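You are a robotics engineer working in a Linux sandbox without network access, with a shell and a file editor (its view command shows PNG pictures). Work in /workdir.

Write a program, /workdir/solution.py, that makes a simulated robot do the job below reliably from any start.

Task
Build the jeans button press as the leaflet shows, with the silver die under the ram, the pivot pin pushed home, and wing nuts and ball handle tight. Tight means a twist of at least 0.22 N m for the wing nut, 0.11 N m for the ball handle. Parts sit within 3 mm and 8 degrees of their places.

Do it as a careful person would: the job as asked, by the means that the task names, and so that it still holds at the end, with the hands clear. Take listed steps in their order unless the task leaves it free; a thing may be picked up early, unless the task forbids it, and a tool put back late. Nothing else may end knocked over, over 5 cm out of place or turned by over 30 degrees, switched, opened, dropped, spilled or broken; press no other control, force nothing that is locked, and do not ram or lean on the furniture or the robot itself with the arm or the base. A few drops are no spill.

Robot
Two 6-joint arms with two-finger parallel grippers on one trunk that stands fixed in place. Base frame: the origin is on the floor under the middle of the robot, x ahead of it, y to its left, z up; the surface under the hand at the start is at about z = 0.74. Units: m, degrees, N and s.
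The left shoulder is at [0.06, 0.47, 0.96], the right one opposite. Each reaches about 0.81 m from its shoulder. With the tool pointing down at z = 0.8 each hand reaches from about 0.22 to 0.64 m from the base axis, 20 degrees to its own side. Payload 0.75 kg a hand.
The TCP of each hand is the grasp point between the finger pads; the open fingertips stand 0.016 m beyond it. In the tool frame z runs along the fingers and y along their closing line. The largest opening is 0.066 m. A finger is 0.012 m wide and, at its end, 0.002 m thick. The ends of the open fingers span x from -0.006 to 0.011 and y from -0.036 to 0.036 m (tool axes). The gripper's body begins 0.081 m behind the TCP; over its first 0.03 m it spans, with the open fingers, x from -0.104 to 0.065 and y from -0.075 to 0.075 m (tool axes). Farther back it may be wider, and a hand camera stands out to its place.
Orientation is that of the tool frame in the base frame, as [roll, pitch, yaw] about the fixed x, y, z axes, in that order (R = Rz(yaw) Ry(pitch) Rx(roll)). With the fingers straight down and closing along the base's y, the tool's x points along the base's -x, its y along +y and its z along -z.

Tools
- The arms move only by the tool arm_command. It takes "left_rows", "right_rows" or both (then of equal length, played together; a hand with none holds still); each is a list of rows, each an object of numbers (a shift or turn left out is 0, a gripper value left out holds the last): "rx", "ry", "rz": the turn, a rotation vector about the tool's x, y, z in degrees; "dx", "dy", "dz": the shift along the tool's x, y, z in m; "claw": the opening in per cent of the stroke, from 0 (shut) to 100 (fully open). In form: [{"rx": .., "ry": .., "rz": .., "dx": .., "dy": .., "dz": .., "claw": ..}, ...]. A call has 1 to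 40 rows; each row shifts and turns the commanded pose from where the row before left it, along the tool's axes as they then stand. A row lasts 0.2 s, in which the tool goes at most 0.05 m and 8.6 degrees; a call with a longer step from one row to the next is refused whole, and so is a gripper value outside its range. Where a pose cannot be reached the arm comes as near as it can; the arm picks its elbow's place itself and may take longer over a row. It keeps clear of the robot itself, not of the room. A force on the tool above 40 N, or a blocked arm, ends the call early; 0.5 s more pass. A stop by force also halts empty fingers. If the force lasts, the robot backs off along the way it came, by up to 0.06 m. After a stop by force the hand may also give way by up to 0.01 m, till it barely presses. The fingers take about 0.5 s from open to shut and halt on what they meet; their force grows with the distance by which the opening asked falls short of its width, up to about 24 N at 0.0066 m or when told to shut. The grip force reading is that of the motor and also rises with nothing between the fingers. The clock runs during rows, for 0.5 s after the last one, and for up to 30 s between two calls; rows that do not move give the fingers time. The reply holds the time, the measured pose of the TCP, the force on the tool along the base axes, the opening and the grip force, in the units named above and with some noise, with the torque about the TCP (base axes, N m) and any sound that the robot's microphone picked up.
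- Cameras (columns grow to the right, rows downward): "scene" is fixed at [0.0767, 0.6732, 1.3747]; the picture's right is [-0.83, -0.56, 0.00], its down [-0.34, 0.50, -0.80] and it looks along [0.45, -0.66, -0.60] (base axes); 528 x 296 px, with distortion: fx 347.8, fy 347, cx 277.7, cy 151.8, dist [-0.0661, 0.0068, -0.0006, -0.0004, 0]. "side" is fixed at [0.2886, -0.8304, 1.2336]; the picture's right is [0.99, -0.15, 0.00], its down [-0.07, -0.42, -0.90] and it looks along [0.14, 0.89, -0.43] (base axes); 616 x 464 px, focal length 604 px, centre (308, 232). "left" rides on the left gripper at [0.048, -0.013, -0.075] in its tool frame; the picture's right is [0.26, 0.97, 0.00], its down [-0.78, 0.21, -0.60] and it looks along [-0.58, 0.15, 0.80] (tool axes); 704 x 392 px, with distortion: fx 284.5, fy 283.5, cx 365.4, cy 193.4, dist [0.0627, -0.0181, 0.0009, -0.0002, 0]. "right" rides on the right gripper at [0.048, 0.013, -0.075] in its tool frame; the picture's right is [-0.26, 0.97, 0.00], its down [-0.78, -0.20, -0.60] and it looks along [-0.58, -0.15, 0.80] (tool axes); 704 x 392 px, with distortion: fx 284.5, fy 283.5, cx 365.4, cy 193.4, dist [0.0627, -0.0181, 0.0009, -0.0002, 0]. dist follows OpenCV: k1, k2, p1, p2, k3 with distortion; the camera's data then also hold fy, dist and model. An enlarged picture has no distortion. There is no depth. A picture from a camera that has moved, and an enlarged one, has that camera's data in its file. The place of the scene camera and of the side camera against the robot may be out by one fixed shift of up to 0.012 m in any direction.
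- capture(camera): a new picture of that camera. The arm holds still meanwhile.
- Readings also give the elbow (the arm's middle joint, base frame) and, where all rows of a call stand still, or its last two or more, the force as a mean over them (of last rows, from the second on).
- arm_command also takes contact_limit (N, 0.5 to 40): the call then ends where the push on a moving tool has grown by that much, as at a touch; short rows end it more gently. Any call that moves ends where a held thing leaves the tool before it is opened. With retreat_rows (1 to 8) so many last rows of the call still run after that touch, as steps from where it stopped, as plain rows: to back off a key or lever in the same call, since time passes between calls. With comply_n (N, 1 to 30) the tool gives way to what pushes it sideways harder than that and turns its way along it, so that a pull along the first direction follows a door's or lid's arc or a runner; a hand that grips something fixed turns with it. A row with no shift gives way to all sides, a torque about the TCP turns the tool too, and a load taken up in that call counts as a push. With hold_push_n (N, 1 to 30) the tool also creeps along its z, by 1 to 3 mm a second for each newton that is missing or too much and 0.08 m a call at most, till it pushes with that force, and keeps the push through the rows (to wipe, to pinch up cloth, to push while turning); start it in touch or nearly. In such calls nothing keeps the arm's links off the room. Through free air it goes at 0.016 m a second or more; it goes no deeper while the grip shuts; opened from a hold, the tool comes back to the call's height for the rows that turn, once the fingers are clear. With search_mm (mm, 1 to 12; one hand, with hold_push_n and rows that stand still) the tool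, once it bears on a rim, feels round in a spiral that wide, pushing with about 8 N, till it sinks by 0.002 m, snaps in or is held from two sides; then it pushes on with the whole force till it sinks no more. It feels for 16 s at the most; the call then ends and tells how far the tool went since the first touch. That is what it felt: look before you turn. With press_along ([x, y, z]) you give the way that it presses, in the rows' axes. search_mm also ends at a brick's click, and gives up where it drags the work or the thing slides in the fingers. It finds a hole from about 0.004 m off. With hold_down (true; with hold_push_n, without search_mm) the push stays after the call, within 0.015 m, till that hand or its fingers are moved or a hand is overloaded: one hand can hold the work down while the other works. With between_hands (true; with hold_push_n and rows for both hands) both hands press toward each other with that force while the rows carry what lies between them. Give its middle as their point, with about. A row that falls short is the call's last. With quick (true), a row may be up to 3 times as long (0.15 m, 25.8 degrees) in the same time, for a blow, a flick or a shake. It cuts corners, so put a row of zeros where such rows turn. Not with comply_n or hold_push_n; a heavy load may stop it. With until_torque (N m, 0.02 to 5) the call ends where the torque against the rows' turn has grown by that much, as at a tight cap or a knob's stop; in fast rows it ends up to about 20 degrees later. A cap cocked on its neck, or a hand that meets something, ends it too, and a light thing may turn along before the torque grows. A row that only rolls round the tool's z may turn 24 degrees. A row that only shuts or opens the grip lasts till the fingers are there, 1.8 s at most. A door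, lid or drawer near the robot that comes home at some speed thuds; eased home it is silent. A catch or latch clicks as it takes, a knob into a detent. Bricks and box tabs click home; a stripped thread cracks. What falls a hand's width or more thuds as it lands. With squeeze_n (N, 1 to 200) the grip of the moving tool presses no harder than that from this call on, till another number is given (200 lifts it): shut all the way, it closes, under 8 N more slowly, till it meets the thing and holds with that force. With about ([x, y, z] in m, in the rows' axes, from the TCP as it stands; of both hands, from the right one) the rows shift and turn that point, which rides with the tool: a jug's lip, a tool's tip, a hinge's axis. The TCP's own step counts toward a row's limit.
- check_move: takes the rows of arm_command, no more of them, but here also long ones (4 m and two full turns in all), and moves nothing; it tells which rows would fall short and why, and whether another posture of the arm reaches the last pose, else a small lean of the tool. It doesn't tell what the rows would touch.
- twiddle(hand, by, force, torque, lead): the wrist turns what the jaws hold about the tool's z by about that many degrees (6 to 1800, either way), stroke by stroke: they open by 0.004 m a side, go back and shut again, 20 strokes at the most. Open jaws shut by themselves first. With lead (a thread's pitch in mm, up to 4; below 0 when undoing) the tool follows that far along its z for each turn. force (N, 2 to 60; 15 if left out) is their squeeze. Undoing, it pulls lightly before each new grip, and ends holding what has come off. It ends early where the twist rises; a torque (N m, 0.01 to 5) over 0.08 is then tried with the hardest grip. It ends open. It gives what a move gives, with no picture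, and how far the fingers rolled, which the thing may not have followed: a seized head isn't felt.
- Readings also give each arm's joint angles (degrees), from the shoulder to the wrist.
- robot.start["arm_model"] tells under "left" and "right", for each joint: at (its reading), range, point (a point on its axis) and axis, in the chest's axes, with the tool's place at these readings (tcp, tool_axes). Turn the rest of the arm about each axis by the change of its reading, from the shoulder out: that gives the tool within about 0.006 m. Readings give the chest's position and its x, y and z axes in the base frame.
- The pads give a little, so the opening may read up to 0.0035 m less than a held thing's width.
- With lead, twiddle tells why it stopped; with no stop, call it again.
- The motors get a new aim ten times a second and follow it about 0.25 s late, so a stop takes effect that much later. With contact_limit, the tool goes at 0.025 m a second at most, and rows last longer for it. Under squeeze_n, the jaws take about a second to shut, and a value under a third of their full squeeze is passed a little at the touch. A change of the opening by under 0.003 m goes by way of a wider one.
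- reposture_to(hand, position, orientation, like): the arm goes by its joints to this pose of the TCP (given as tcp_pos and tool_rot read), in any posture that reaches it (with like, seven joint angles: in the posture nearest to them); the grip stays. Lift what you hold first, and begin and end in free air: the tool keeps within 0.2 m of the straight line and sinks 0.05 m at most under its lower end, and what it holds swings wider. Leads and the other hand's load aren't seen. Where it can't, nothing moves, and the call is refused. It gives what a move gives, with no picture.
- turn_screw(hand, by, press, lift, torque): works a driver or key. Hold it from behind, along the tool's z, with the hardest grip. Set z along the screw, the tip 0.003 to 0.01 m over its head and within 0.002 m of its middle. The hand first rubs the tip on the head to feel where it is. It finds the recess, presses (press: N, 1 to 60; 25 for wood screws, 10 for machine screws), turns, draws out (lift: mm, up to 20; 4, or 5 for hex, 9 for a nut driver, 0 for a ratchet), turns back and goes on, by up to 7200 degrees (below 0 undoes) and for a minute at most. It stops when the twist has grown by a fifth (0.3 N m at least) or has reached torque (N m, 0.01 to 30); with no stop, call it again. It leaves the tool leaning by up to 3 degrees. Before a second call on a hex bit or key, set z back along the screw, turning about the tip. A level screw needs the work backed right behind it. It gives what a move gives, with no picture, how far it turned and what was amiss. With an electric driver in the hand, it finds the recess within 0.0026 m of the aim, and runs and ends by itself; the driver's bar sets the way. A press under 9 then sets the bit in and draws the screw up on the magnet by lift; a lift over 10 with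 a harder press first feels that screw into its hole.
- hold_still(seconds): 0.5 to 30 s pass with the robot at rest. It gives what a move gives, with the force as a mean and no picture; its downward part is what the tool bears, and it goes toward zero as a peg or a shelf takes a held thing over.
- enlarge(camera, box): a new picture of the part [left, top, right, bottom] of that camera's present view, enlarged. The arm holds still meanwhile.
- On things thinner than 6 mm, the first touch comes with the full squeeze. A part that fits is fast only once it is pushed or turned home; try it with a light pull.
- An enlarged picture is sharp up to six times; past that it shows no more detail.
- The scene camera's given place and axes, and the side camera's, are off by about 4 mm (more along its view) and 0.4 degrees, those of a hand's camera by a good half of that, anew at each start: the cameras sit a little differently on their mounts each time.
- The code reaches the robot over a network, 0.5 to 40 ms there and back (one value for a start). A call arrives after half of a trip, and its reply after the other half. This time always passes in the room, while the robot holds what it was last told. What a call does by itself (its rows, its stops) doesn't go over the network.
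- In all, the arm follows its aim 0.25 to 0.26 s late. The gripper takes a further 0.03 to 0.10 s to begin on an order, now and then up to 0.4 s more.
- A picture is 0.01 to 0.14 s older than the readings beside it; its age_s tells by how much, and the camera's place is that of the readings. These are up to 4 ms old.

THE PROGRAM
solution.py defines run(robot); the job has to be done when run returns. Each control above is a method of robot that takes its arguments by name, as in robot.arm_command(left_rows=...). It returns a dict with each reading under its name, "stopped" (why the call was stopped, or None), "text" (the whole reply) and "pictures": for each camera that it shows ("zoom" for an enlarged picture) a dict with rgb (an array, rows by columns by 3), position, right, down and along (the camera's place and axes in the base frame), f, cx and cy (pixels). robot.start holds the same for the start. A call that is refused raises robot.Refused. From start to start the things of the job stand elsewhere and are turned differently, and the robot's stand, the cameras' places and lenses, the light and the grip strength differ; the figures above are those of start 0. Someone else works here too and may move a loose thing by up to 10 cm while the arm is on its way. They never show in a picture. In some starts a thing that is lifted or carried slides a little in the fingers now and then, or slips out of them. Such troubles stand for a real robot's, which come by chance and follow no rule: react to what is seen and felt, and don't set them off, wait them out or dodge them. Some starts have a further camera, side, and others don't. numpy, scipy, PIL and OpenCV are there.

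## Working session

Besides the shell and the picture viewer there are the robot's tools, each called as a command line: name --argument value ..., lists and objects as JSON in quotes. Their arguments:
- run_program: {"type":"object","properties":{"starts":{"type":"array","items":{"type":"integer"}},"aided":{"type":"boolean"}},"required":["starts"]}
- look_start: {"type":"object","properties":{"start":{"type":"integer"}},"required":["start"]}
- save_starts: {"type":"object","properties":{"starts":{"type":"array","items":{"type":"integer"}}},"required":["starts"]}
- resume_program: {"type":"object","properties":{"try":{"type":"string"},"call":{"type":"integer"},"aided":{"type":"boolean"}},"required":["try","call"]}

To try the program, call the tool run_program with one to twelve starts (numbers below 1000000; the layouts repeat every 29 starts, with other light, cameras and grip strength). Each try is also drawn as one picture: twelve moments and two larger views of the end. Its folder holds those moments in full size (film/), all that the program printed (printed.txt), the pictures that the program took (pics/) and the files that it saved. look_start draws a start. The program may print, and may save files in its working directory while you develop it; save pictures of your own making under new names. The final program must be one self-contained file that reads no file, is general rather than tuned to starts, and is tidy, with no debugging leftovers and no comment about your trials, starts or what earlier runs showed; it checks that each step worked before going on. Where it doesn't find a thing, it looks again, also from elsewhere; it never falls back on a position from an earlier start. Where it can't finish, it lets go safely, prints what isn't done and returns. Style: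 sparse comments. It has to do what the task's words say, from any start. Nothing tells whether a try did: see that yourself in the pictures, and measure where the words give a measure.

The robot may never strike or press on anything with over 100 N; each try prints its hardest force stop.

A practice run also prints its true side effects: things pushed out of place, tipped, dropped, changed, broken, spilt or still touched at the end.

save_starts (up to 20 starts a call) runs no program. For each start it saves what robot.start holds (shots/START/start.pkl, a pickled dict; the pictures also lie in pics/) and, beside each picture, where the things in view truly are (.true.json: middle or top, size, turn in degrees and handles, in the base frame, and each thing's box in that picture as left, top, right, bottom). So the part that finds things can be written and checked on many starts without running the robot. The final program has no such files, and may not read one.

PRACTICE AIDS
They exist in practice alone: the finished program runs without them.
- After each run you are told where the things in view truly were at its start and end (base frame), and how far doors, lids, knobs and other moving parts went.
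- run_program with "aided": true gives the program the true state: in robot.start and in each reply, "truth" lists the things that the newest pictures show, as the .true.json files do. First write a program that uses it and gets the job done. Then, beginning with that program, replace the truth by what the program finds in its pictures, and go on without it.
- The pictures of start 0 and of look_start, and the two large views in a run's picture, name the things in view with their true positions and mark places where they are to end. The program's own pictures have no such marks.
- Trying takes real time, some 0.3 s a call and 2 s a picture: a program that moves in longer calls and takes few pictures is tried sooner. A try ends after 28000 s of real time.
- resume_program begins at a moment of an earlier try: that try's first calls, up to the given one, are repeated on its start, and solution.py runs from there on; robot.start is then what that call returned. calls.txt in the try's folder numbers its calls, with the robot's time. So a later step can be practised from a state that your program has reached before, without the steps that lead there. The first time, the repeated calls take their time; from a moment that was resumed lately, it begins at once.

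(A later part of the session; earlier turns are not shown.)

```bash
cd /workdir && cat src/arm.py
```

```text
MASS = {'frame': 0.55, 'ram': 0.1, 'lever': 0.12}


class Halted(Exception):
    """A move was ended early by the robot."""


def weights(across, tilt, way=UP, along=None, twist=None):
    """Weights for a shift and a turn that matter from so many mm and degrees on, across and along a way."""
    A, W = np.outer(way, way), np.zeros((6, 6))
    W[:3, :3] = ((np.eye(3) - A) / across + A / (along or across)) * 1000
    W[3:, 3:] = ((np.eye(3) - np.outer(UP, UP)) / tilt + np.outer(UP, UP) / (twist or tilt)) / DEG
    return W


class Arm:
    """One arm: its calibration against the board, and moves that allow for the joints' friction.

    The world's frame is the board's: its top is at BOARD_Z and its grid lines lie at multiples of GRID.
    """

    STICK = np.radians([0.2, 0.28, 0.35, 0.45, 0.35, 0.45])
    SPREAD = np.r_[np.full(6, 1.6 * DEG), np.full(3, 0.5 * DEG), np.full(3, 0.003), 0.1, 0.1, 0.005]

    def __init__(self, robot, side):
        self.robot, self.side = robot, side
        self.sign = 1 if side == 'left' else -1
        start = robot.start
        self.chain = Chain(np.round(np.add(start['arm_model'][side]['point'][1], start['chest position']), 3))
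        self.take(start)
        self.aim = self.told
        self.lens = inv(self.told) @ View(start['pictures'][side]).told
        self.errors = np.zeros(15)
        self.sightings = []
        self.calibrated = False
        self.learnt = np.zeros((2, 6))
        self.held = self.hold = None
        self.in_step = self.parked = False

    def take(self, reply):
        side = self.side
        self.told = pose(Rotation.from_euler('xyz', reply[side + '_tool_rot'], degrees=True).as_matrix(), reply[side + '_tcp_pos'])
        q = np.radians(np.delete(reply[side + '_joint angles'], 2)) * [-self.sign, 1, 1, -self.sign, 1, -self.sign]
        T, axes, points = self.chain.frames(q)
        J = np.vstack([np.cross(axes, T[:3, 3] - points).T * 14, axes.T, np.eye(6)])
        miss = np.r_[(self.told[:3, 3] - T[:3, 3]) * 14, rotvec(self.told[:3, :3] @ T[:3, :3].T), np.zeros(6)]
        self.q = q + np.linalg.lstsq(J, miss, rcond=None)[0]
        self.width = reply[side + '_gripper_width']
        self.torque = np.array(reply[side + '_ft_torque'])

    def fk(self, q, errors=None):
        e = self.errors if errors is None else errors
        return shifted(self.chain.fk(q + e[:6]), e[12:])

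    def solve(self, T, near=None):
        """Joint readings for one pose or many, the stretch of the arm, and how far the joints are from their limits."""
        q, stretch = self.chain.solve(pose(None, -self.errors[12:]) @ T, near)
        q = q - self.errors[:6]
        return q, stretch, np.minimum(q - Chain.LOW, Chain.HIGH - q).min(-1)

    def ik(self, T, near=None, reach=0.6):
        q, stretch, spare = self.solve(T, near)
        return q if 0.15 < stretch < reach and spare > 0 else None

    @property
    def heavy(self):
        return bool(self.held) and self.held[0].kind == 'frame'

    @property
    def tool(self):
        return self.fk(self.q)

    def camera(self, q, told, errors=None):
        e = self.errors if errors is None else errors
        return self.fk(q, e) @ pose(rot(e[6:9]), e[9:12]) @ inv(self.chain.fk(q)) @ told

    def eye(self, tool):
        return tool @ pose(rot(self.errors[6:9]), self.errors[9:12]) @ self.lens

    def facing(self, point, distance, yaw, slant, spin=0.0):
        """The tool's pose at which its camera sees the point above the fingers, looking toward yaw."""
        ray = rot_z(yaw) @ [math.sin(slant), 0, -math.cos(slant)]
        right = rot(ray * spin) @ rot_z(yaw)[:, 1]
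        R = np.column_stack([right, np.cross(ray, right), ray]) @ rot([-0.38, 0, 0])
        return pose(R, point - ray * distance) @ inv(self.eye(np.eye(4)))

    def _seen(self, picture):
        view = View(picture)
        view.arm, view.q = self, self.q
        view.fingers = fingers(round(self.width * 1000))
        return self.locate(view)

    def locate(self, view):
        view.T = self.camera(view.q, view.told)
        view.tool = view.T @ inv(self.eye(np.eye(4)))
        view.blockers = [(view.fingers, view.tool, 0.0005)]
        return view

    def look(self):
        return self._seen(self.robot.capture(camera=self.side)['pictures'][self.side])

    def zoom(self, points, border=0.008):
        """An enlarged picture of these points, or None if they are out of view."""
        whole = View(self.robot.start['pictures'][self.side])
        whole.T = self.eye(self.tool)
        px = whole.project(points)
        if not whole.inside(px).any():
            return None
        size = np.array([whole.w, whole.h])
        rim = border * whole.f[0] / np.linalg.norm(np.mean(points, 0) - whole.T[:3, 3])
        low, high = np.maximum(px.min(0) - rim, 0), np.minimum(px.max(0) + rim, size)
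        half = size / 2 * np.clip(np.max((high - low) / size), 1 / 5, 1)
        centre = np.clip((low + high) / 2, half, size - half)
        return self.enlarged([*(centre - half), *(centre + half)])

    def enlarged(self, box):
        return self._seen(self.robot.enlarge(camera=self.side, box=[float(v) for v in box])['pictures']['zoom'])

    def _misses(self, sighting, errors):
        q, told, T, _ = sighting
        C = self.camera(q, told, errors)
        return np.r_[T[:3, 3] - C[:3, 3], rotvec(T[:3, :3] @ C[:3, :3].T)]

    def _solve(self, rounds, blur=0.0):
        """Fits the arm's errors to the sightings; blur is the further doubt about their place along the board."""
        slopes = [np.column_stack([self._misses(s, self.errors) - self._misses(s, self.errors + d * 1e-5) for d in np.eye(15)]) * 1e5
                  for s in self.sightings]
        for gate in rounds:
            H, pull = np.diag(self.SPREAD ** -2), -self.errors / self.SPREAD ** 2
            for sighting, J in zip(self.sightings, slopes):
                miss = self._misses(sighting, self.errors)
                miss[:2] = (miss[:2] + GRID / 2) % GRID - GRID / 2
                W = np.linalg.inv(sighting[3] + np.diag([blur ** 2] * 2 + [0] * 4))
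                W = W / (1 + miss @ W @ miss / gate)
                H, pull = H + J.T @ W @ J, pull + J.T @ W @ miss
            self.errors = self.errors + np.linalg.solve(H, pull)

    def sight(self, view):
        """Notes where the board's grid puts the camera of this picture."""
        found = fit_grid(view, view.T, 0.03 if self.calibrated else 0.1)
        if found is not None:
            noise = 6 * np.linalg.inv(found[1] + np.eye(6)) + np.diag([0.0003] * 3 + [0.06 * DEG] * 3) ** 2
            self.sightings.append((view.q, view.told, found[0], noise))
        return found is not None

    def calibrate(self):
        if not self.calibrated:
            self._solve((1e5, 1e3, 100, 30), blur=1.0)
            phases = [np.exp(2j * np.pi / GRID * self._misses(s, self.errors)[:2]) for s in self.sightings]
            self.errors[12:14] += np.angle(np.sum(phases, 0)) * GRID / (2 * np.pi)
            self._solve((30, 30), blur=0.003)
            self._solve((100, 30, 30))
            self.calibrated = True
        self._solve((30, 30))

    def gauge_lens(self, views):
        """Takes the camera's place on the hand from pictures made at rest."""
        poses = [inv(self.chain.fk(v.q)) @ v.told for v in views]
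        turn = np.median([rotvec(T[:3, :3] @ self.lens[:3, :3].T) for T in poses], 0)
        self.lens = pose(rot(turn) @ self.lens[:3, :3], np.median([T[:3, 3] for T in poses], 0))

    def band(self, q):
        """How far the aim must lead each joint to turn it backward and forward."""
        T, axes, points = self.chain.frames(q)
        out = np.cross(axes[1], UP)
        elbow, wrist, tip = (np.array([points[2], points[3], T[:3, 3]]) - points[0]) @ out
        weight = 4.7 * elbow + 5.5 * (wrist - elbow) + 1.3 * (tip - wrist)
        sag = np.zeros(6)
        if self.held:
            part, G = self.held
            sag = np.sum(np.cross(apply(T @ G, part.shape.middle) - points, UP * 9.8 * MASS.get(part.kind, 0.02)) * axes, 1)
        edges = np.radians([[-0.13, -weight, -0.55, 0, -0.25, -0.1], [0.13, 0.45 - 0.35 * weight, -0.05, 0, 0.05, 0.1]])
        return edges + sag / [[1e9, 74, 170, 32, 75, 15], [1e9, 210, 280, 32, 75, 15]] + self.learnt

    def _order(self, aim):
        """Gives the motors these angles; for short ways only."""
        self.aim = self.chain.fk(aim)
        like = np.insert(np.degrees(aim) * [-self.sign, 1, 1, -self.sign, 1, -self.sign], 2, 0)
        self._check(self.robot.reposture_to(
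            hand=self.side, position=self.aim[:3, 3].tolist(), like=like.tolist(),
            orientation=Rotation.from_matrix(self.aim[:3, :3]).as_euler('xyz', degrees=True).tolist()))
        self.in_step = True

    def resync(self):
        self._order(self.q + self.band(self.q).mean(0))

    def _check(self, reply):
        self.take(reply)
        if reply['stopped']:
            self.aim, self.in_step = self.chain.fk(self.q + self.band(self.q).mean(0)), False
            raise Halted(reply['stopped'])

    def _send(self, rows, **options):
        for first in range(0, len(rows), 40):
            self._check(self.robot.arm_command(**{self.side + '_rows': rows[first:first + 40]}, **options))

    def _rows_to(self, q):
        return self._rows_toward(self.chain.fk(q))

    def _rows_toward(self, goal):
        start, rows = self.aim, []
        count = 1 + int(max(np.linalg.norm(goal[:3, 3] - start[:3, 3]) / 0.048, angle_between(start, goal) / (8.4 * DEG)))
        for k in range(count):
            T = between(start, goal, (k + 1) / count)
            step = inv(self.aim) @ T
            rows.append(dict(zip(('dx', 'dy', 'dz', 'rx', 'ry', 'rz'), np.r_[step[:3, 3], np.degrees(rotvec(step[:3, :3]))].tolist())))
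            self.aim = T
        return rows

    def drive(self, path, pace=0.03, free=True, rest=False, opening=None, corners=False, **options):
        """Follows joint waypoints at pace m a row. In free air the friction is learnt; rest takes the strain off at the end."""
        first = last = self.q
        way, rows = np.full(6, 0.5), []
        for goal in path:
            A, B = self.chain.fk(last), self.chain.fk(goal)
            turn = max(angle_between(A, B), np.abs(goal - last).max() * 0.7)
            count = 1 + int(max(np.linalg.norm(B[:3, 3] - A[:3, 3]) / pace, turn / min(7.5 * DEG, pace * 5)))
            before, way = way, np.where(np.abs(goal - last) > 0.02 * DEG, goal > last, way)
            for k in range(0 if corners or before[1] == 0.5 else 1, count + 1):
                q = last + (goal - last) * k / count
                low, high = self.band(q)
                rows += self._rows_to(q + low + (high - low) * way)
            first, last = last, goal
        rows += [{}]
        if rest:
            rows += self._rows_to(last + (low + high) / 2)
        if opening is not None:
            rows[0]['claw'] = min(100.0, 100 * opening / STROKE)
        self._send(rows, **options)
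        if free:
            self._learn(first, last, way, 0.3 if rest else 0.6)

    def _learn(self, first, goal, way, gain):
        T, axes, points = self.chain.frames(self.q)
        short = goal - self.q
        short[:3] = np.linalg.solve(np.cross(axes, T[:3, 3] - points)[:3].T, self.chain.fk(goal)[:3, 3] - T[:3, 3])
        short = np.clip(short, -0.8 * DEG, 0.8 * DEG)
        self.learnt[:, 3:] += 0.12 * short[3:] * (abs(goal[4]) > 0.4)
        for j in range(3):
            if way[j] != 0.5:
                self.learnt[int(way[j]), j] += short[j] * gain * (1 if abs(goal[j] - first[j]) > 0.2 * DEG else 0.5)

    def line(self, T, start=None, q=None):
        """Joint waypoints of a straight way to T, or None."""
        start, q = (self.tool, self.q) if start is None else (start, q)
        count = 1 + int(max(np.linalg.norm(T[:3, 3] - start[:3, 3]) / 0.012, angle_between(start, T) / (6 * DEG)))
        path = []
        for k in range(count):
            before, q = q, self.ik(between(start, T, (k + 1) / count), q)
            if q is None or np.abs(q - before).max() > 0.6:
                return None
            path.append(q)
        return path

    def slide(self, T, **options):
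        path = self.line(T)
        if path is None:
            raise Halted('out of reach')
        self.drive(path, **options)

    def levers(self, point):
        """How a point of the tool shifts and turns with each joint."""
        T, axes, points = self.chain.frames(self.q)
        return np.vstack([np.cross(axes, apply(T, point) - points).T, axes.T])

    def step(self, change, free=True, keep=0.5):
        """Turns the joints a little; keep is the share of their last shortfall that is still pushed for."""
        before, (low, high) = self.q, self.band(self.q)
        aim, sign = self.chain.solve(self.aim, before)[0], np.sign(change) * (np.abs(change) > 0.02 * DEG)
        edge = np.where(sign > 0, high, low)
        lead = change + keep * sign * np.maximum(sign * (aim - before - edge), 0)
        aim = np.where(sign == 0, aim, before + edge + lead)
        self._order(aim)
        left = (lead - self.q + before) * sign
        moved = (self.q - before) * sign > 0.4 * self.STICK
        gain = free * np.where(moved, 0.35, 0.3 * (left > 1.3 * self.STICK)) * np.abs(sign)
        self.learnt[(sign > 0).astype(int), np.arange(6)] += gain * sign * np.clip(left, -0.6 * DEG, 0.6 * DEG)

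    def nudge(self, shift, turn, point, weights, free=True, keep=0.5):
        """Shifts and turns the tool a little about a point, with the joints whose sticking matters least."""
        A, wanted = weights @ self.levers(point), weights @ np.r_[shift, turn]
        lag = self.chain.solve(self.aim, self.q)[0] - self.q
        low, high = self.band(self.q)
        options = []
        for moving in itertools.product((0, 1), (0, 1), (0, 1), (0, 1), (0, 1), (1,)):
            B = A * moving
            change = np.linalg.solve(B.T @ B + np.eye(6) / (3 * DEG) ** 2, B.T @ wanted)
            slack = np.maximum(np.where(change > 0, high - lag, lag - low), 0)
            doubt = (0.3 * self.STICK) ** 2 + (0.12 * slack) ** 2 + (self.heavy and change[1] < 0) * np.eye(6)[1]
            options.append((np.sum((B @ change - wanted) ** 2) + np.sum(B * B, 0) @ doubt, change))
        self.step(min(options[1:], key=lambda option: option[0])[1], free, keep)

    def miss(self, T, point):
        """The shift of a point of the tool, and the turn, that would bring it to T."""
        now = self.tool
        return apply(T, point) - apply(now, point), rotvec(T[:3, :3] @ now[:3, :3].T)

    def settle(self, T, within=0.001, point=(0.003, 0, 0.012), tries=8):
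        """Corrects till the given point of the tool is that near its place in T."""
        for _ in range(tries):
            shift, turn = self.miss(T, point)
            if np.linalg.norm(shift) < within:
                return True
            self.nudge(shift * min(1, 0.008 / np.linalg.norm(shift)), turn, point, weights(0.5, 1.2))
        return False

    def jaws(self, opening, squeeze=200):
        self._send([{'claw': min(100.0, 100 * opening / STROKE)}], squeeze_n=squeeze)
```

```bash
cd /workdir && cat src/scene.py src/plan.py
```

```text
class Setback(Exception):
    """A step did not work and has to be taken up again."""


X, Y, Z = (1, 0, 0), (0, 1, 0), (0, 0, 1)
# Where a part is gripped: centre, closing axis, width, how far the fingertips reach past the centre (mm), and a price.
GRIPS = {
    'frame': [((28, 0, 132), X, 27.4, 10, 0), ((28, 0, 132), Y, 26, 10, 0)],
    'washer': [((0, 0, 1), Y, 18, 2.5, 0)],
    'wing nut': [((0, 0, 12.5), X, 33.6, 5, 0), ((0, 0, 7), Y, 14, 3, 0), ((0, 0, 7), (1, 2, 0), 14, 3, 2), ((0, 0, 7), (-1, 2, 0), 14, 3, 2)],
    'silver die': [((0, 0, 19.5), Y, 22, 5, 0)],
    'brass die': [((0, 0, 19.5), Y, 18, 5, 0)],
    'black die': [((0, 0, 19.5), Y, 18, 5, 0)],
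    'spring': [((0, 0, 17), Y, 18.4, 5, 0)],
    'ram': [((0, 0, 80), Y, 22, 6, 0)],
    'lever': [((10, 0, 12), Y, 11.6, 5.5, 0), ((10, 0, 9.3), Z, 18.6, 3, 1)],
    'pin': [((0, 0, 41), Y, 17, 4.5, 0)],
    'ball': [((0, 0, 20.6), Y, 31.4, 7, 0)],
}
# The ways a part can rest on the table, as turns about its x and y (degrees).
RESTS = {
    'frame': [(0, 0), (85, 0), (-85, 0)],
    'washer': [(0, 0)],
    'wing nut': [(0, 0), (121, 0), (180, 0)],
    'silver die': [(0, 0), (0, 90), (0, 180)],
    'brass die': [(0, 0), (0, 90), (0, 180)],
    'black die': [(0, 0), (0, 90), (0, 180)],
    'spring': [(0, 0), (0, 90)],
    'ram': [(0, 0), (0, 86), (0, 180)],
    'lever': [(0, 0), (90, 0), (-90, 0)],
    'pin': [(90, 0), (180, 0)],
    'ball': [(0, 0), (0, 69), (0, 180)],
}
# The ways a part may be put down between two grips, and their prices.
PAUSES = {
    'frame': [((0, 0), 0)], 'washer': [((0, 0), 3)], 'wing nut': [((0, 0), 0), ((121, 0), 3), ((22, 0), 2)],
    'silver die': [((0, 0), 1), ((0, 90), 1)], 'brass die': [((0, 0), 1), ((0, 90), 1)], 'black die': [((0, 0), 1), ((0, 90), 1)],
    'spring': [((0, 0), 0), ((0, 90), 2)], 'ram': [((0, 86), 0)], 'lever': [((0, 0), 0), ((90, 0), 2), ((-90, 0), 2)],
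    'pin': [((90, 0), 0)], 'ball': [((0, 0), 0), ((0, 69), 3)],
}
SPINS = {'frame': 1, 'lever': 1, 'wing nut': 2}
LIFT = 0.03


class Part:
    def __init__(self, kind, T=None):
        self.kind, self.shape, self.T = kind, SHAPES[kind], T
        self.built = False

    @property
    def centre(self):
        return apply(self.T, self.shape.middle)


class Scene:
    def __init__(self):
        self.board, self.holders, self.base = Part('board'), Part('holders'), Part('base')
        self.parts = [Part(kind) for kind in ('frame', 'washer', 'washer', 'wing nut', 'wing nut', 'silver die', 'brass die',
                                              'black die', 'spring', 'ram', 'lever', 'pin', 'ball')]
        self.frame = self.parts[0]

    def things(self, *but):
        return [p for p in [self.holders, self.base] + self.parts if p.T is not None and p not in but]

    def points(self, *but):
        P = np.vstack([apply(p.T, p.shape.skin) for p in self.things(*but)])
        return P[P[:, 2] > BOARD_Z + 0.001]

    def level(self, P, rim=0.0):
        on_board = np.all(np.abs(P[..., :2] - self.board.T[:2, 3]) < np.add((0.21, 0.34), rim), -1)
        return np.where(on_board, BOARD_Z, TABLE_Z)

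    def room(self, P):
        """The least gap between these points and the table, the leaflet behind the board, and the robot's stand."""
        leaflet = self.board.T[0, 3] + 0.222 + 0.45 * (P[:, 2] - TABLE_Z) - P[:, 0]
        return min((P[:, 2] - self.level(P, 0.002)).min(), leaflet.min(), np.maximum(P[:, 0] - 0.205, P[:, 2] - 0.86).min())

    def rest(self, kind, way, yaw, place):
        """The pose of a part that rests with its middle over this place."""
        shape, R = SHAPES[kind], rot_z(yaw) @ rot(np.radians([*way, 0]))
        x, y = np.asarray(place)[:2] - (R @ shape.middle)[:2]
        return pose(R, [x, y, self.level(np.asarray(place)) - (shape.corners @ R[2]).min()])


class Space:
    """The free room for one arm, among the given points."""

    def __init__(self, scene, arm, points):
        self.scene, self.arm, self.points = scene, arm, points
        self.high = points[points[:, 2] > 0.82]
        self.palm = palm(-arm.sign)

    def gap(self, T, opening, held=None):
        local = apply(inv(T), self.points)
        local = local[(np.abs(local - (-0.02, 0, -0.11)) < (0.115, 0.1, 0.155)).all(1)]
        gap = 0.025
        for shape, spare, near in ((fingers(round(opening * 1000)), 0, (local[:, 2] > -0.1) & (np.abs(local[:, 0]) < 0.055)),
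                                   (self.palm, 0.005, local[:, 2] < -0.045)):
            gap = min(gap, self.scene.room(apply(T, shape.corners)) - spare)
            if near.any():
                gap = min(gap, shape.gap(local[near]).min() - spare)
        if held is not None:
            gap = min(gap, self.gap_of(held[0], T @ held[1]))
        return gap

    def gap_of(self, shape, T, table=True):
        local = apply(inv(T), self.points)
        local = local[np.abs(local - shape.middle).max(1) < shape.radius + 0.02]
        return min(self.scene.room(apply(T, shape.corners)) if table else 1, shape.gap(local).min() if len(local) else 1)

    def forearm(self, q):
        elbow, wrist = self.arm.chain.frames(q)[2][2:4] + self.arm.errors[12:]
        if not len(self.high):
            return 1.0
        share = np.clip((self.high - elbow) @ (wrist - elbow) / 0.09, 0, 1)
        return np.linalg.norm(self.high - elbow - share[:, None] * (wrist - elbow), axis=1).min() - 0.045

    def route(self, start, goal, opening, held=None, margin=0.018):
        """Joint waypoints that keep clear of everything, or None."""
        arm = self.arm

        def gap(q):
            return min(self.gap(arm.fk(q), opening, held), self.forearm(q))

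        ends = [(arm.fk(q), min(gap(q), 0.004) - 0.0015) for q in (start, goal)]

        def free(q):
            T = arm.fk(q)
            need = min([margin] + [least + 7 * margin * np.linalg.norm(T[:3, 3] - E[:3, 3]) for E, least in ends])
            return T[0, 3] > 0.17 and T[1, 3] * arm.sign > -0.36 and gap(q) >= need

        def clear(a, b):
            count = 2 + int(np.abs(b - a) @ (0.7, 0.7, 0.5, 0.25, 0.25, 0.12) / 0.012)
            return all(free(a + (b - a) * k / count) for k in sorted(range(1, count + 1), key=lambda k: -(k & -k)))

        def exits(q):
            T, found = arm.fk(q), []
            ways = [UP, -T[:3, 2]] + [unit(v * (1, 1, 0)) for v in (-T[:3, 2], T[:3, 3] - self.scene.base.centre)]
            for far, way in [(0, UP)] + list(itertools.product((0.04, 0.09), ways)):
                out = arm.ik(shifted(T, way * far), q)
                if out is None or np.abs(out - q).max() > 0.7 or (far and not clear(q, out)):
                    continue
                path = [out] if far else []
                found.append((far, path))
                for k in range(1, 5):
                    higher = out - np.radians([0, 7, 0, 0, 0, 0])
                    if not clear(out, higher):
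                        break
                    out = higher
                    found.append((far + 0.06 * k + 0.01, path + [out]))
            return found

        if clear(start, goal):
            return [goal]
        pairs = sorted(itertools.product(exits(start), exits(goal)), key=lambda p: p[0][0] + p[1][0])
        for (_, out), (_, home) in pairs[:60] + pairs[60::5]:
            if clear((out or [start])[-1], (home or [goal])[-1]):
                return out + home[::-1] + [goal]
        return self.route(start, goal, opening, held, margin / 2) if margin > 0.005 else None


class Hold:
    """One way to have a part in the fingers; G is the part's pose in the tool's frame."""

    def __init__(self, arm, kind, grip, pitch, flip):
        centre, axis, width, depth, self.price = grip
        y = unit(axis)
        z = rot(y * pitch) @ ((0, 1, 0) if y[2] else -UP)
        R = np.column_stack([np.cross(y * flip, z), y * flip, z])
        self.G = inv(pose(R, (centre - R @ (3.2, 0, 16.5 - depth)) / 1000))
        self.arm, self.kind, self.grip, self.pitch, self.flip = arm, kind, grip, pitch, flip
        self.centre, self.width = np.divide(centre, 1000), width / 1000
        self.corners = np.vstack([fingers(round(width) + 6).corners, palm(-arm.sign).corners])

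    def fits(self):
        own, shut = apply(self.G, SHAPES[self.kind].skin), fingers(round(self.width * 1000) + 3)
        return min(shape.gap(own + (0, 0, back)).min() for shape in (shut, palm(-self.arm.sign)) for back in (0, 0.01, 0.025)) > 0

    def entry(self):
        """How far back the fingers are clear of the part."""
        own = apply(self.G, SHAPES[self.kind].skin)
        return max(0.04, 0.028 - own[np.abs(own[:, :2]).max(1) < 0.04, 2].min())


def holds(arm, kind):
    pitches = range(-170 if kind in ('frame', 'lever') else 0, 181, 10)
    return [Hold(arm, kind, grip, pitch * DEG, flip) for grip in GRIPS[kind] for pitch in pitches for flip in (1, -1)]


def strain(arm, T, near=None):
    """How awkward one pose or many are for fine work; about 1 near a limit."""
    q, stretch, spare = arm.solve(T, near)
    bend, rise = np.abs(q[..., 4]), T[..., 2, 2]
    cost = ((np.maximum(np.maximum(stretch - 0.54, 0.27 - stretch), 0) / 0.045) ** 2 + (np.maximum(30 * DEG - bend, 0) / (18 * DEG)) ** 2
            + (np.maximum(14 * DEG - spare, 0) / (10 * DEG)) ** 2 + 0.5 * (1 + rise) + 0.05 * q[..., 3] ** 2)
    return np.where((bend < 5 * DEG) | (spare < 1 * DEG) | (stretch > 0.595) | (stretch < 0.16) | (rise > 0.2), np.inf, cost)


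class Stance:
    """The arm with a hold on a part that lies at P: it comes along its fingers and leaves by rise, or the other way round."""

    def __init__(self, hold, P, rise, slack):
        self.hold, self.P, self.rise, self.opening = hold, P, rise, hold.width + 2 * slack
        self.T = P @ inv(hold.G)
        self.entry, self.lifted = shifted(self.T, -self.T[:3, 2] * hold.entry), shifted(self.T, rise)
        self.q = hold.arm.solve(self.T)[0]
        self.q_entry, self.q_lifted = (hold.arm.ik(T, self.q) for T in (self.entry, self.lifted))

    def widen(self, lying):
        """Opens the fingers so far that they pass a part that lies askew; False if they cannot."""
        own = apply(inv(self.T) @ lying, SHAPES[self.hold.kind].skin)
        while self.opening < STROKE - 0.002:
            if min(fingers(round(self.opening * 1000)).gap(own + (0, 0, back)).min() for back in (0, 0.008, 0.02)) > 0.003:
                return True
            self.opening += 0.003
        return False

    def price(self, space):
        """What narrow gaps and an awkward way in or out cost."""
        hold = self.hold
        if not hold.fits or any(q is None or np.abs(q - self.q).max() > 0.8 for q in (self.q_entry, self.q_lifted)):
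            return math.inf
        gap = space.forearm(self.q)
        for T, opening in ((self.T, self.opening), (self.T, hold.width), (self.entry, self.opening),
                           (between(self.T, self.entry, 0.4), self.opening), (self.lifted, hold.width)):
            gap = min(gap, space.gap(T, opening))
            if gap < 0.0003:
                return math.inf
        return 1.5 * (max(0.006 - gap, 0) / 0.005) ** 2 + 0.3 * min(float(strain(hold.arm, self.lifted, self.q)), 10)


class Station:
    """A place where a part is picked up or put down: the poses that will do, and the cost of each hold on each."""

    def __init__(self, P, rise, spins, slack, price=0.0, seat=None):
        self.P, self.rise, self.slack, self.price, self.seat = P, np.asarray(rise, float), slack, price, seat
        self.poses = [P @ pose(rot_z(2 * math.pi * k / spins)) for k in range(spins)]
        self.prices, self.plain = [0.0] * spins, spins
        self.stances = {}

    def loosen(self, askew=False):
        """Adds grips that are a little high; with askew also those that turn the lever as the fingers shut."""
        for height in (0.0015, 0.003):
            self.poses += [shifted(P, UP * height) for P in self.poses[:self.plain]]
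            self.prices += [0.8 + 500 * height] * self.plain
        centre = apply(self.P, np.divide(GRIPS['lever'][0][0], 1000))
        for yaw, roll, height in itertools.product((0, -15, 15, -25, 25, -35, 35, -45, 45) * askew, (0, -8, 8, -16, 16, -24, 24), (0, 2)):
            P = turned(turned(self.P, centre, self.P[:3, 0] * roll * DEG), centre, UP * yaw * DEG)
            self.poses.append(shifted(P, UP * (height + abs(roll) / 10) / 1000))
            self.prices.append(1 + (yaw / 25) ** 2 + (roll / 14) ** 2 + height)
        return self

    def rate(self, grips, spaces):
        self.spaces, self.costs = spaces, []
        for arm, group in itertools.groupby(grips, lambda hold: hold.arm):
            group = list(group)
            T = np.array(self.poses)[None] @ np.array([inv(hold.G) for hold in group])[:, None]
            cost = strain(arm, T) + np.array([hold.price for hold in group])[:, None] + self.prices
            lowest = (T[..., 2, :3] @ np.array([hold.corners.T for hold in group])).min(-1) + T[..., 2, 3]
            cost[lowest < spaces[arm].scene.level(self.P[:3, 3])] = np.inf
            if self.seat:
                ray = T[..., :3, :3] @ unit((0, 0, 0.012) - arm.lens[:3, 3])
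                cost += 0.8 * (1 - np.abs(ray @ unit(self.rise)))
            self.costs.append(cost)
        self.costs = np.vstack(self.costs)
        return self

    def check(self, grips, h):
        """Checks the cheapest pose for a hold against the room; returns its stance if that had been done before."""
        k, hold = int(self.costs[h].argmin()), grips[h]
        if (h, k) in self.stances:
            return self.stances[h, k]
        space = self.spaces[hold.arm]
        stance = self.stances[h, k] = Stance(hold, self.poses[k], self.rise, self.slack)
        if k >= 3 * self.plain and not (stance.widen(self.P) and space.gap_of(SHAPES[hold.kind], stance.P, False) > 0.004):
            self.costs[h, k] = math.inf
        else:
            self.costs[h, k] += stance.price(space)
        if self.seat and self.costs[h, k] < math.inf:
            self.costs[h, k] += self.seat(stance, space)
        return None


def cheapest_chain(stations, grips, fewest, most):
    """The cost of the best way from the first station to the last in so many legs, and its first pick and put."""
    least = np.array([station.costs.min(1) for station in stations])
    prices, last = np.array([station.price for station in stations]), len(stations) - 1
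    while True:
        spent, layers = np.r_[0, np.full(last, np.inf)], []
        for legs in range(1, most + 1):
            picked = spent[:, None] + least
            put = picked.min(0) + least + prices[:, None]
            layers.append((put[last].min() if legs >= fewest else math.inf, picked.argmin(0), put.argmin(1)))
            spent = np.r_[np.inf, put[1:last].min(1), np.inf]
        count = int(np.argmin([layer[0] for layer in layers]))
        if layers[count][0] == math.inf:
            return math.inf, None, None
        chain, k = [], last
        for _, source, hold in layers[count::-1]:
            chain += [(k, hold[k]), (source[hold[k]], hold[k])]
            k = chain[-1][0]
        for k, h in chain[:1] + chain[:0:-1]:
            if stations[k].check(grips, h) is None:
                least[k, h] = stations[k].costs[h].min()
                break
        else:
            return (layers[count][0], *(stations[k].check(grips, h) for k, h in chain[:-3:-1]))


def free_stations(scene, kind, space):
    """Stations on free parts of the board at which a part can be put down to be gripped anew."""
    x0, y0 = scene.board.T[:2, 3]
    found = []
    for xs, ys in itertools.product(((-0.17, -0.14, -0.11), (-0.08, -0.04, 0, 0.04), (0.09, 0.12)),
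                                    ((-0.26, -0.23, -0.2, -0.17), (-0.12, -0.09, -0.06), (-0.03, 0, 0.03), (0.06, 0.09, 0.12),
                                     (0.17, 0.2, 0.23, 0.26))):
        room, place = max((np.linalg.norm(space.points[:, :2] - (x0 + x, y0 + y), axis=1).min(), (x0 + x, y0 + y)) for x in xs for y in ys)
        if room < 0.024:
            continue
        for way, price in PAUSES[kind]:
            count = 1 if way == (0, 0) and kind not in SPINS else 18
            for yaw in np.arange(count) * 2 * math.pi / count:
                P = scene.rest(kind, way, yaw, place)
                if np.all(scene.level(apply(P, SHAPES[kind].corners), -0.005) == BOARD_Z) and space.gap_of(SHAPES[kind], P, False) > 0.012:
                    station = Station(P, UP * LIFT, SPINS.get(kind, 12 if count > 1 else 24), 0.005, 2.5 + price + 0.02 / room)
                    found.append(station.loosen() if price > 2 else station)
    return found


def plan_transfer(scene, arms, part, goal, coming=None):
    """The first pick and put on a part's way to the goal station, and whether that put is the last.

    With coming, the points of what is yet to be built: the move that gets the part out from behind it, or None if it can stay.
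    """
    points = scene.points(part)
    now = {arm: Space(scene, arm, points) for arm in arms}
    later = now if coming is None else {arm: Space(scene, arm, np.vstack([points, coming])) for arm in arms}
    grips = [hold for arm in arms for hold in holds(arm, part.kind)]

    def start(spaces):
        return Station(part.T, UP * LIFT, SPINS.get(part.kind, 24), 0.005).loosen(part.kind == 'lever').rate(grips, spaces)

    first = start(later)
    cost, pick, put = cheapest_chain([first, goal.rate(grips, later)], grips, 1, 1)
    if cost > 5.5:
        pauses = [station.rate(grips, later) for station in free_stations(scene, part.kind, later[arms[0]])]
        cost, pick, put = cheapest_chain([first] + pauses + [goal], grips, 1, 3)
        if coming is not None:
            sooner, pick, put = cheapest_chain([start(now)] + pauses + [goal], grips, 2, 3)
            note('stage?', part.kind, cost, sooner)
            if sooner < cost - 0.2:
                return pick, put, False
    if coming is not None:
        return None
    if pick is None:
        raise Setback('no way to grip the ' + part.kind)
    note('plan', part.kind, pick.hold.arm.side, pick.hold.grip[:2], round(pick.hold.pitch / DEG), pick.hold.flip, cost, put in goal.stances.values())
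    return pick, put, put in goal.stances.values()
```

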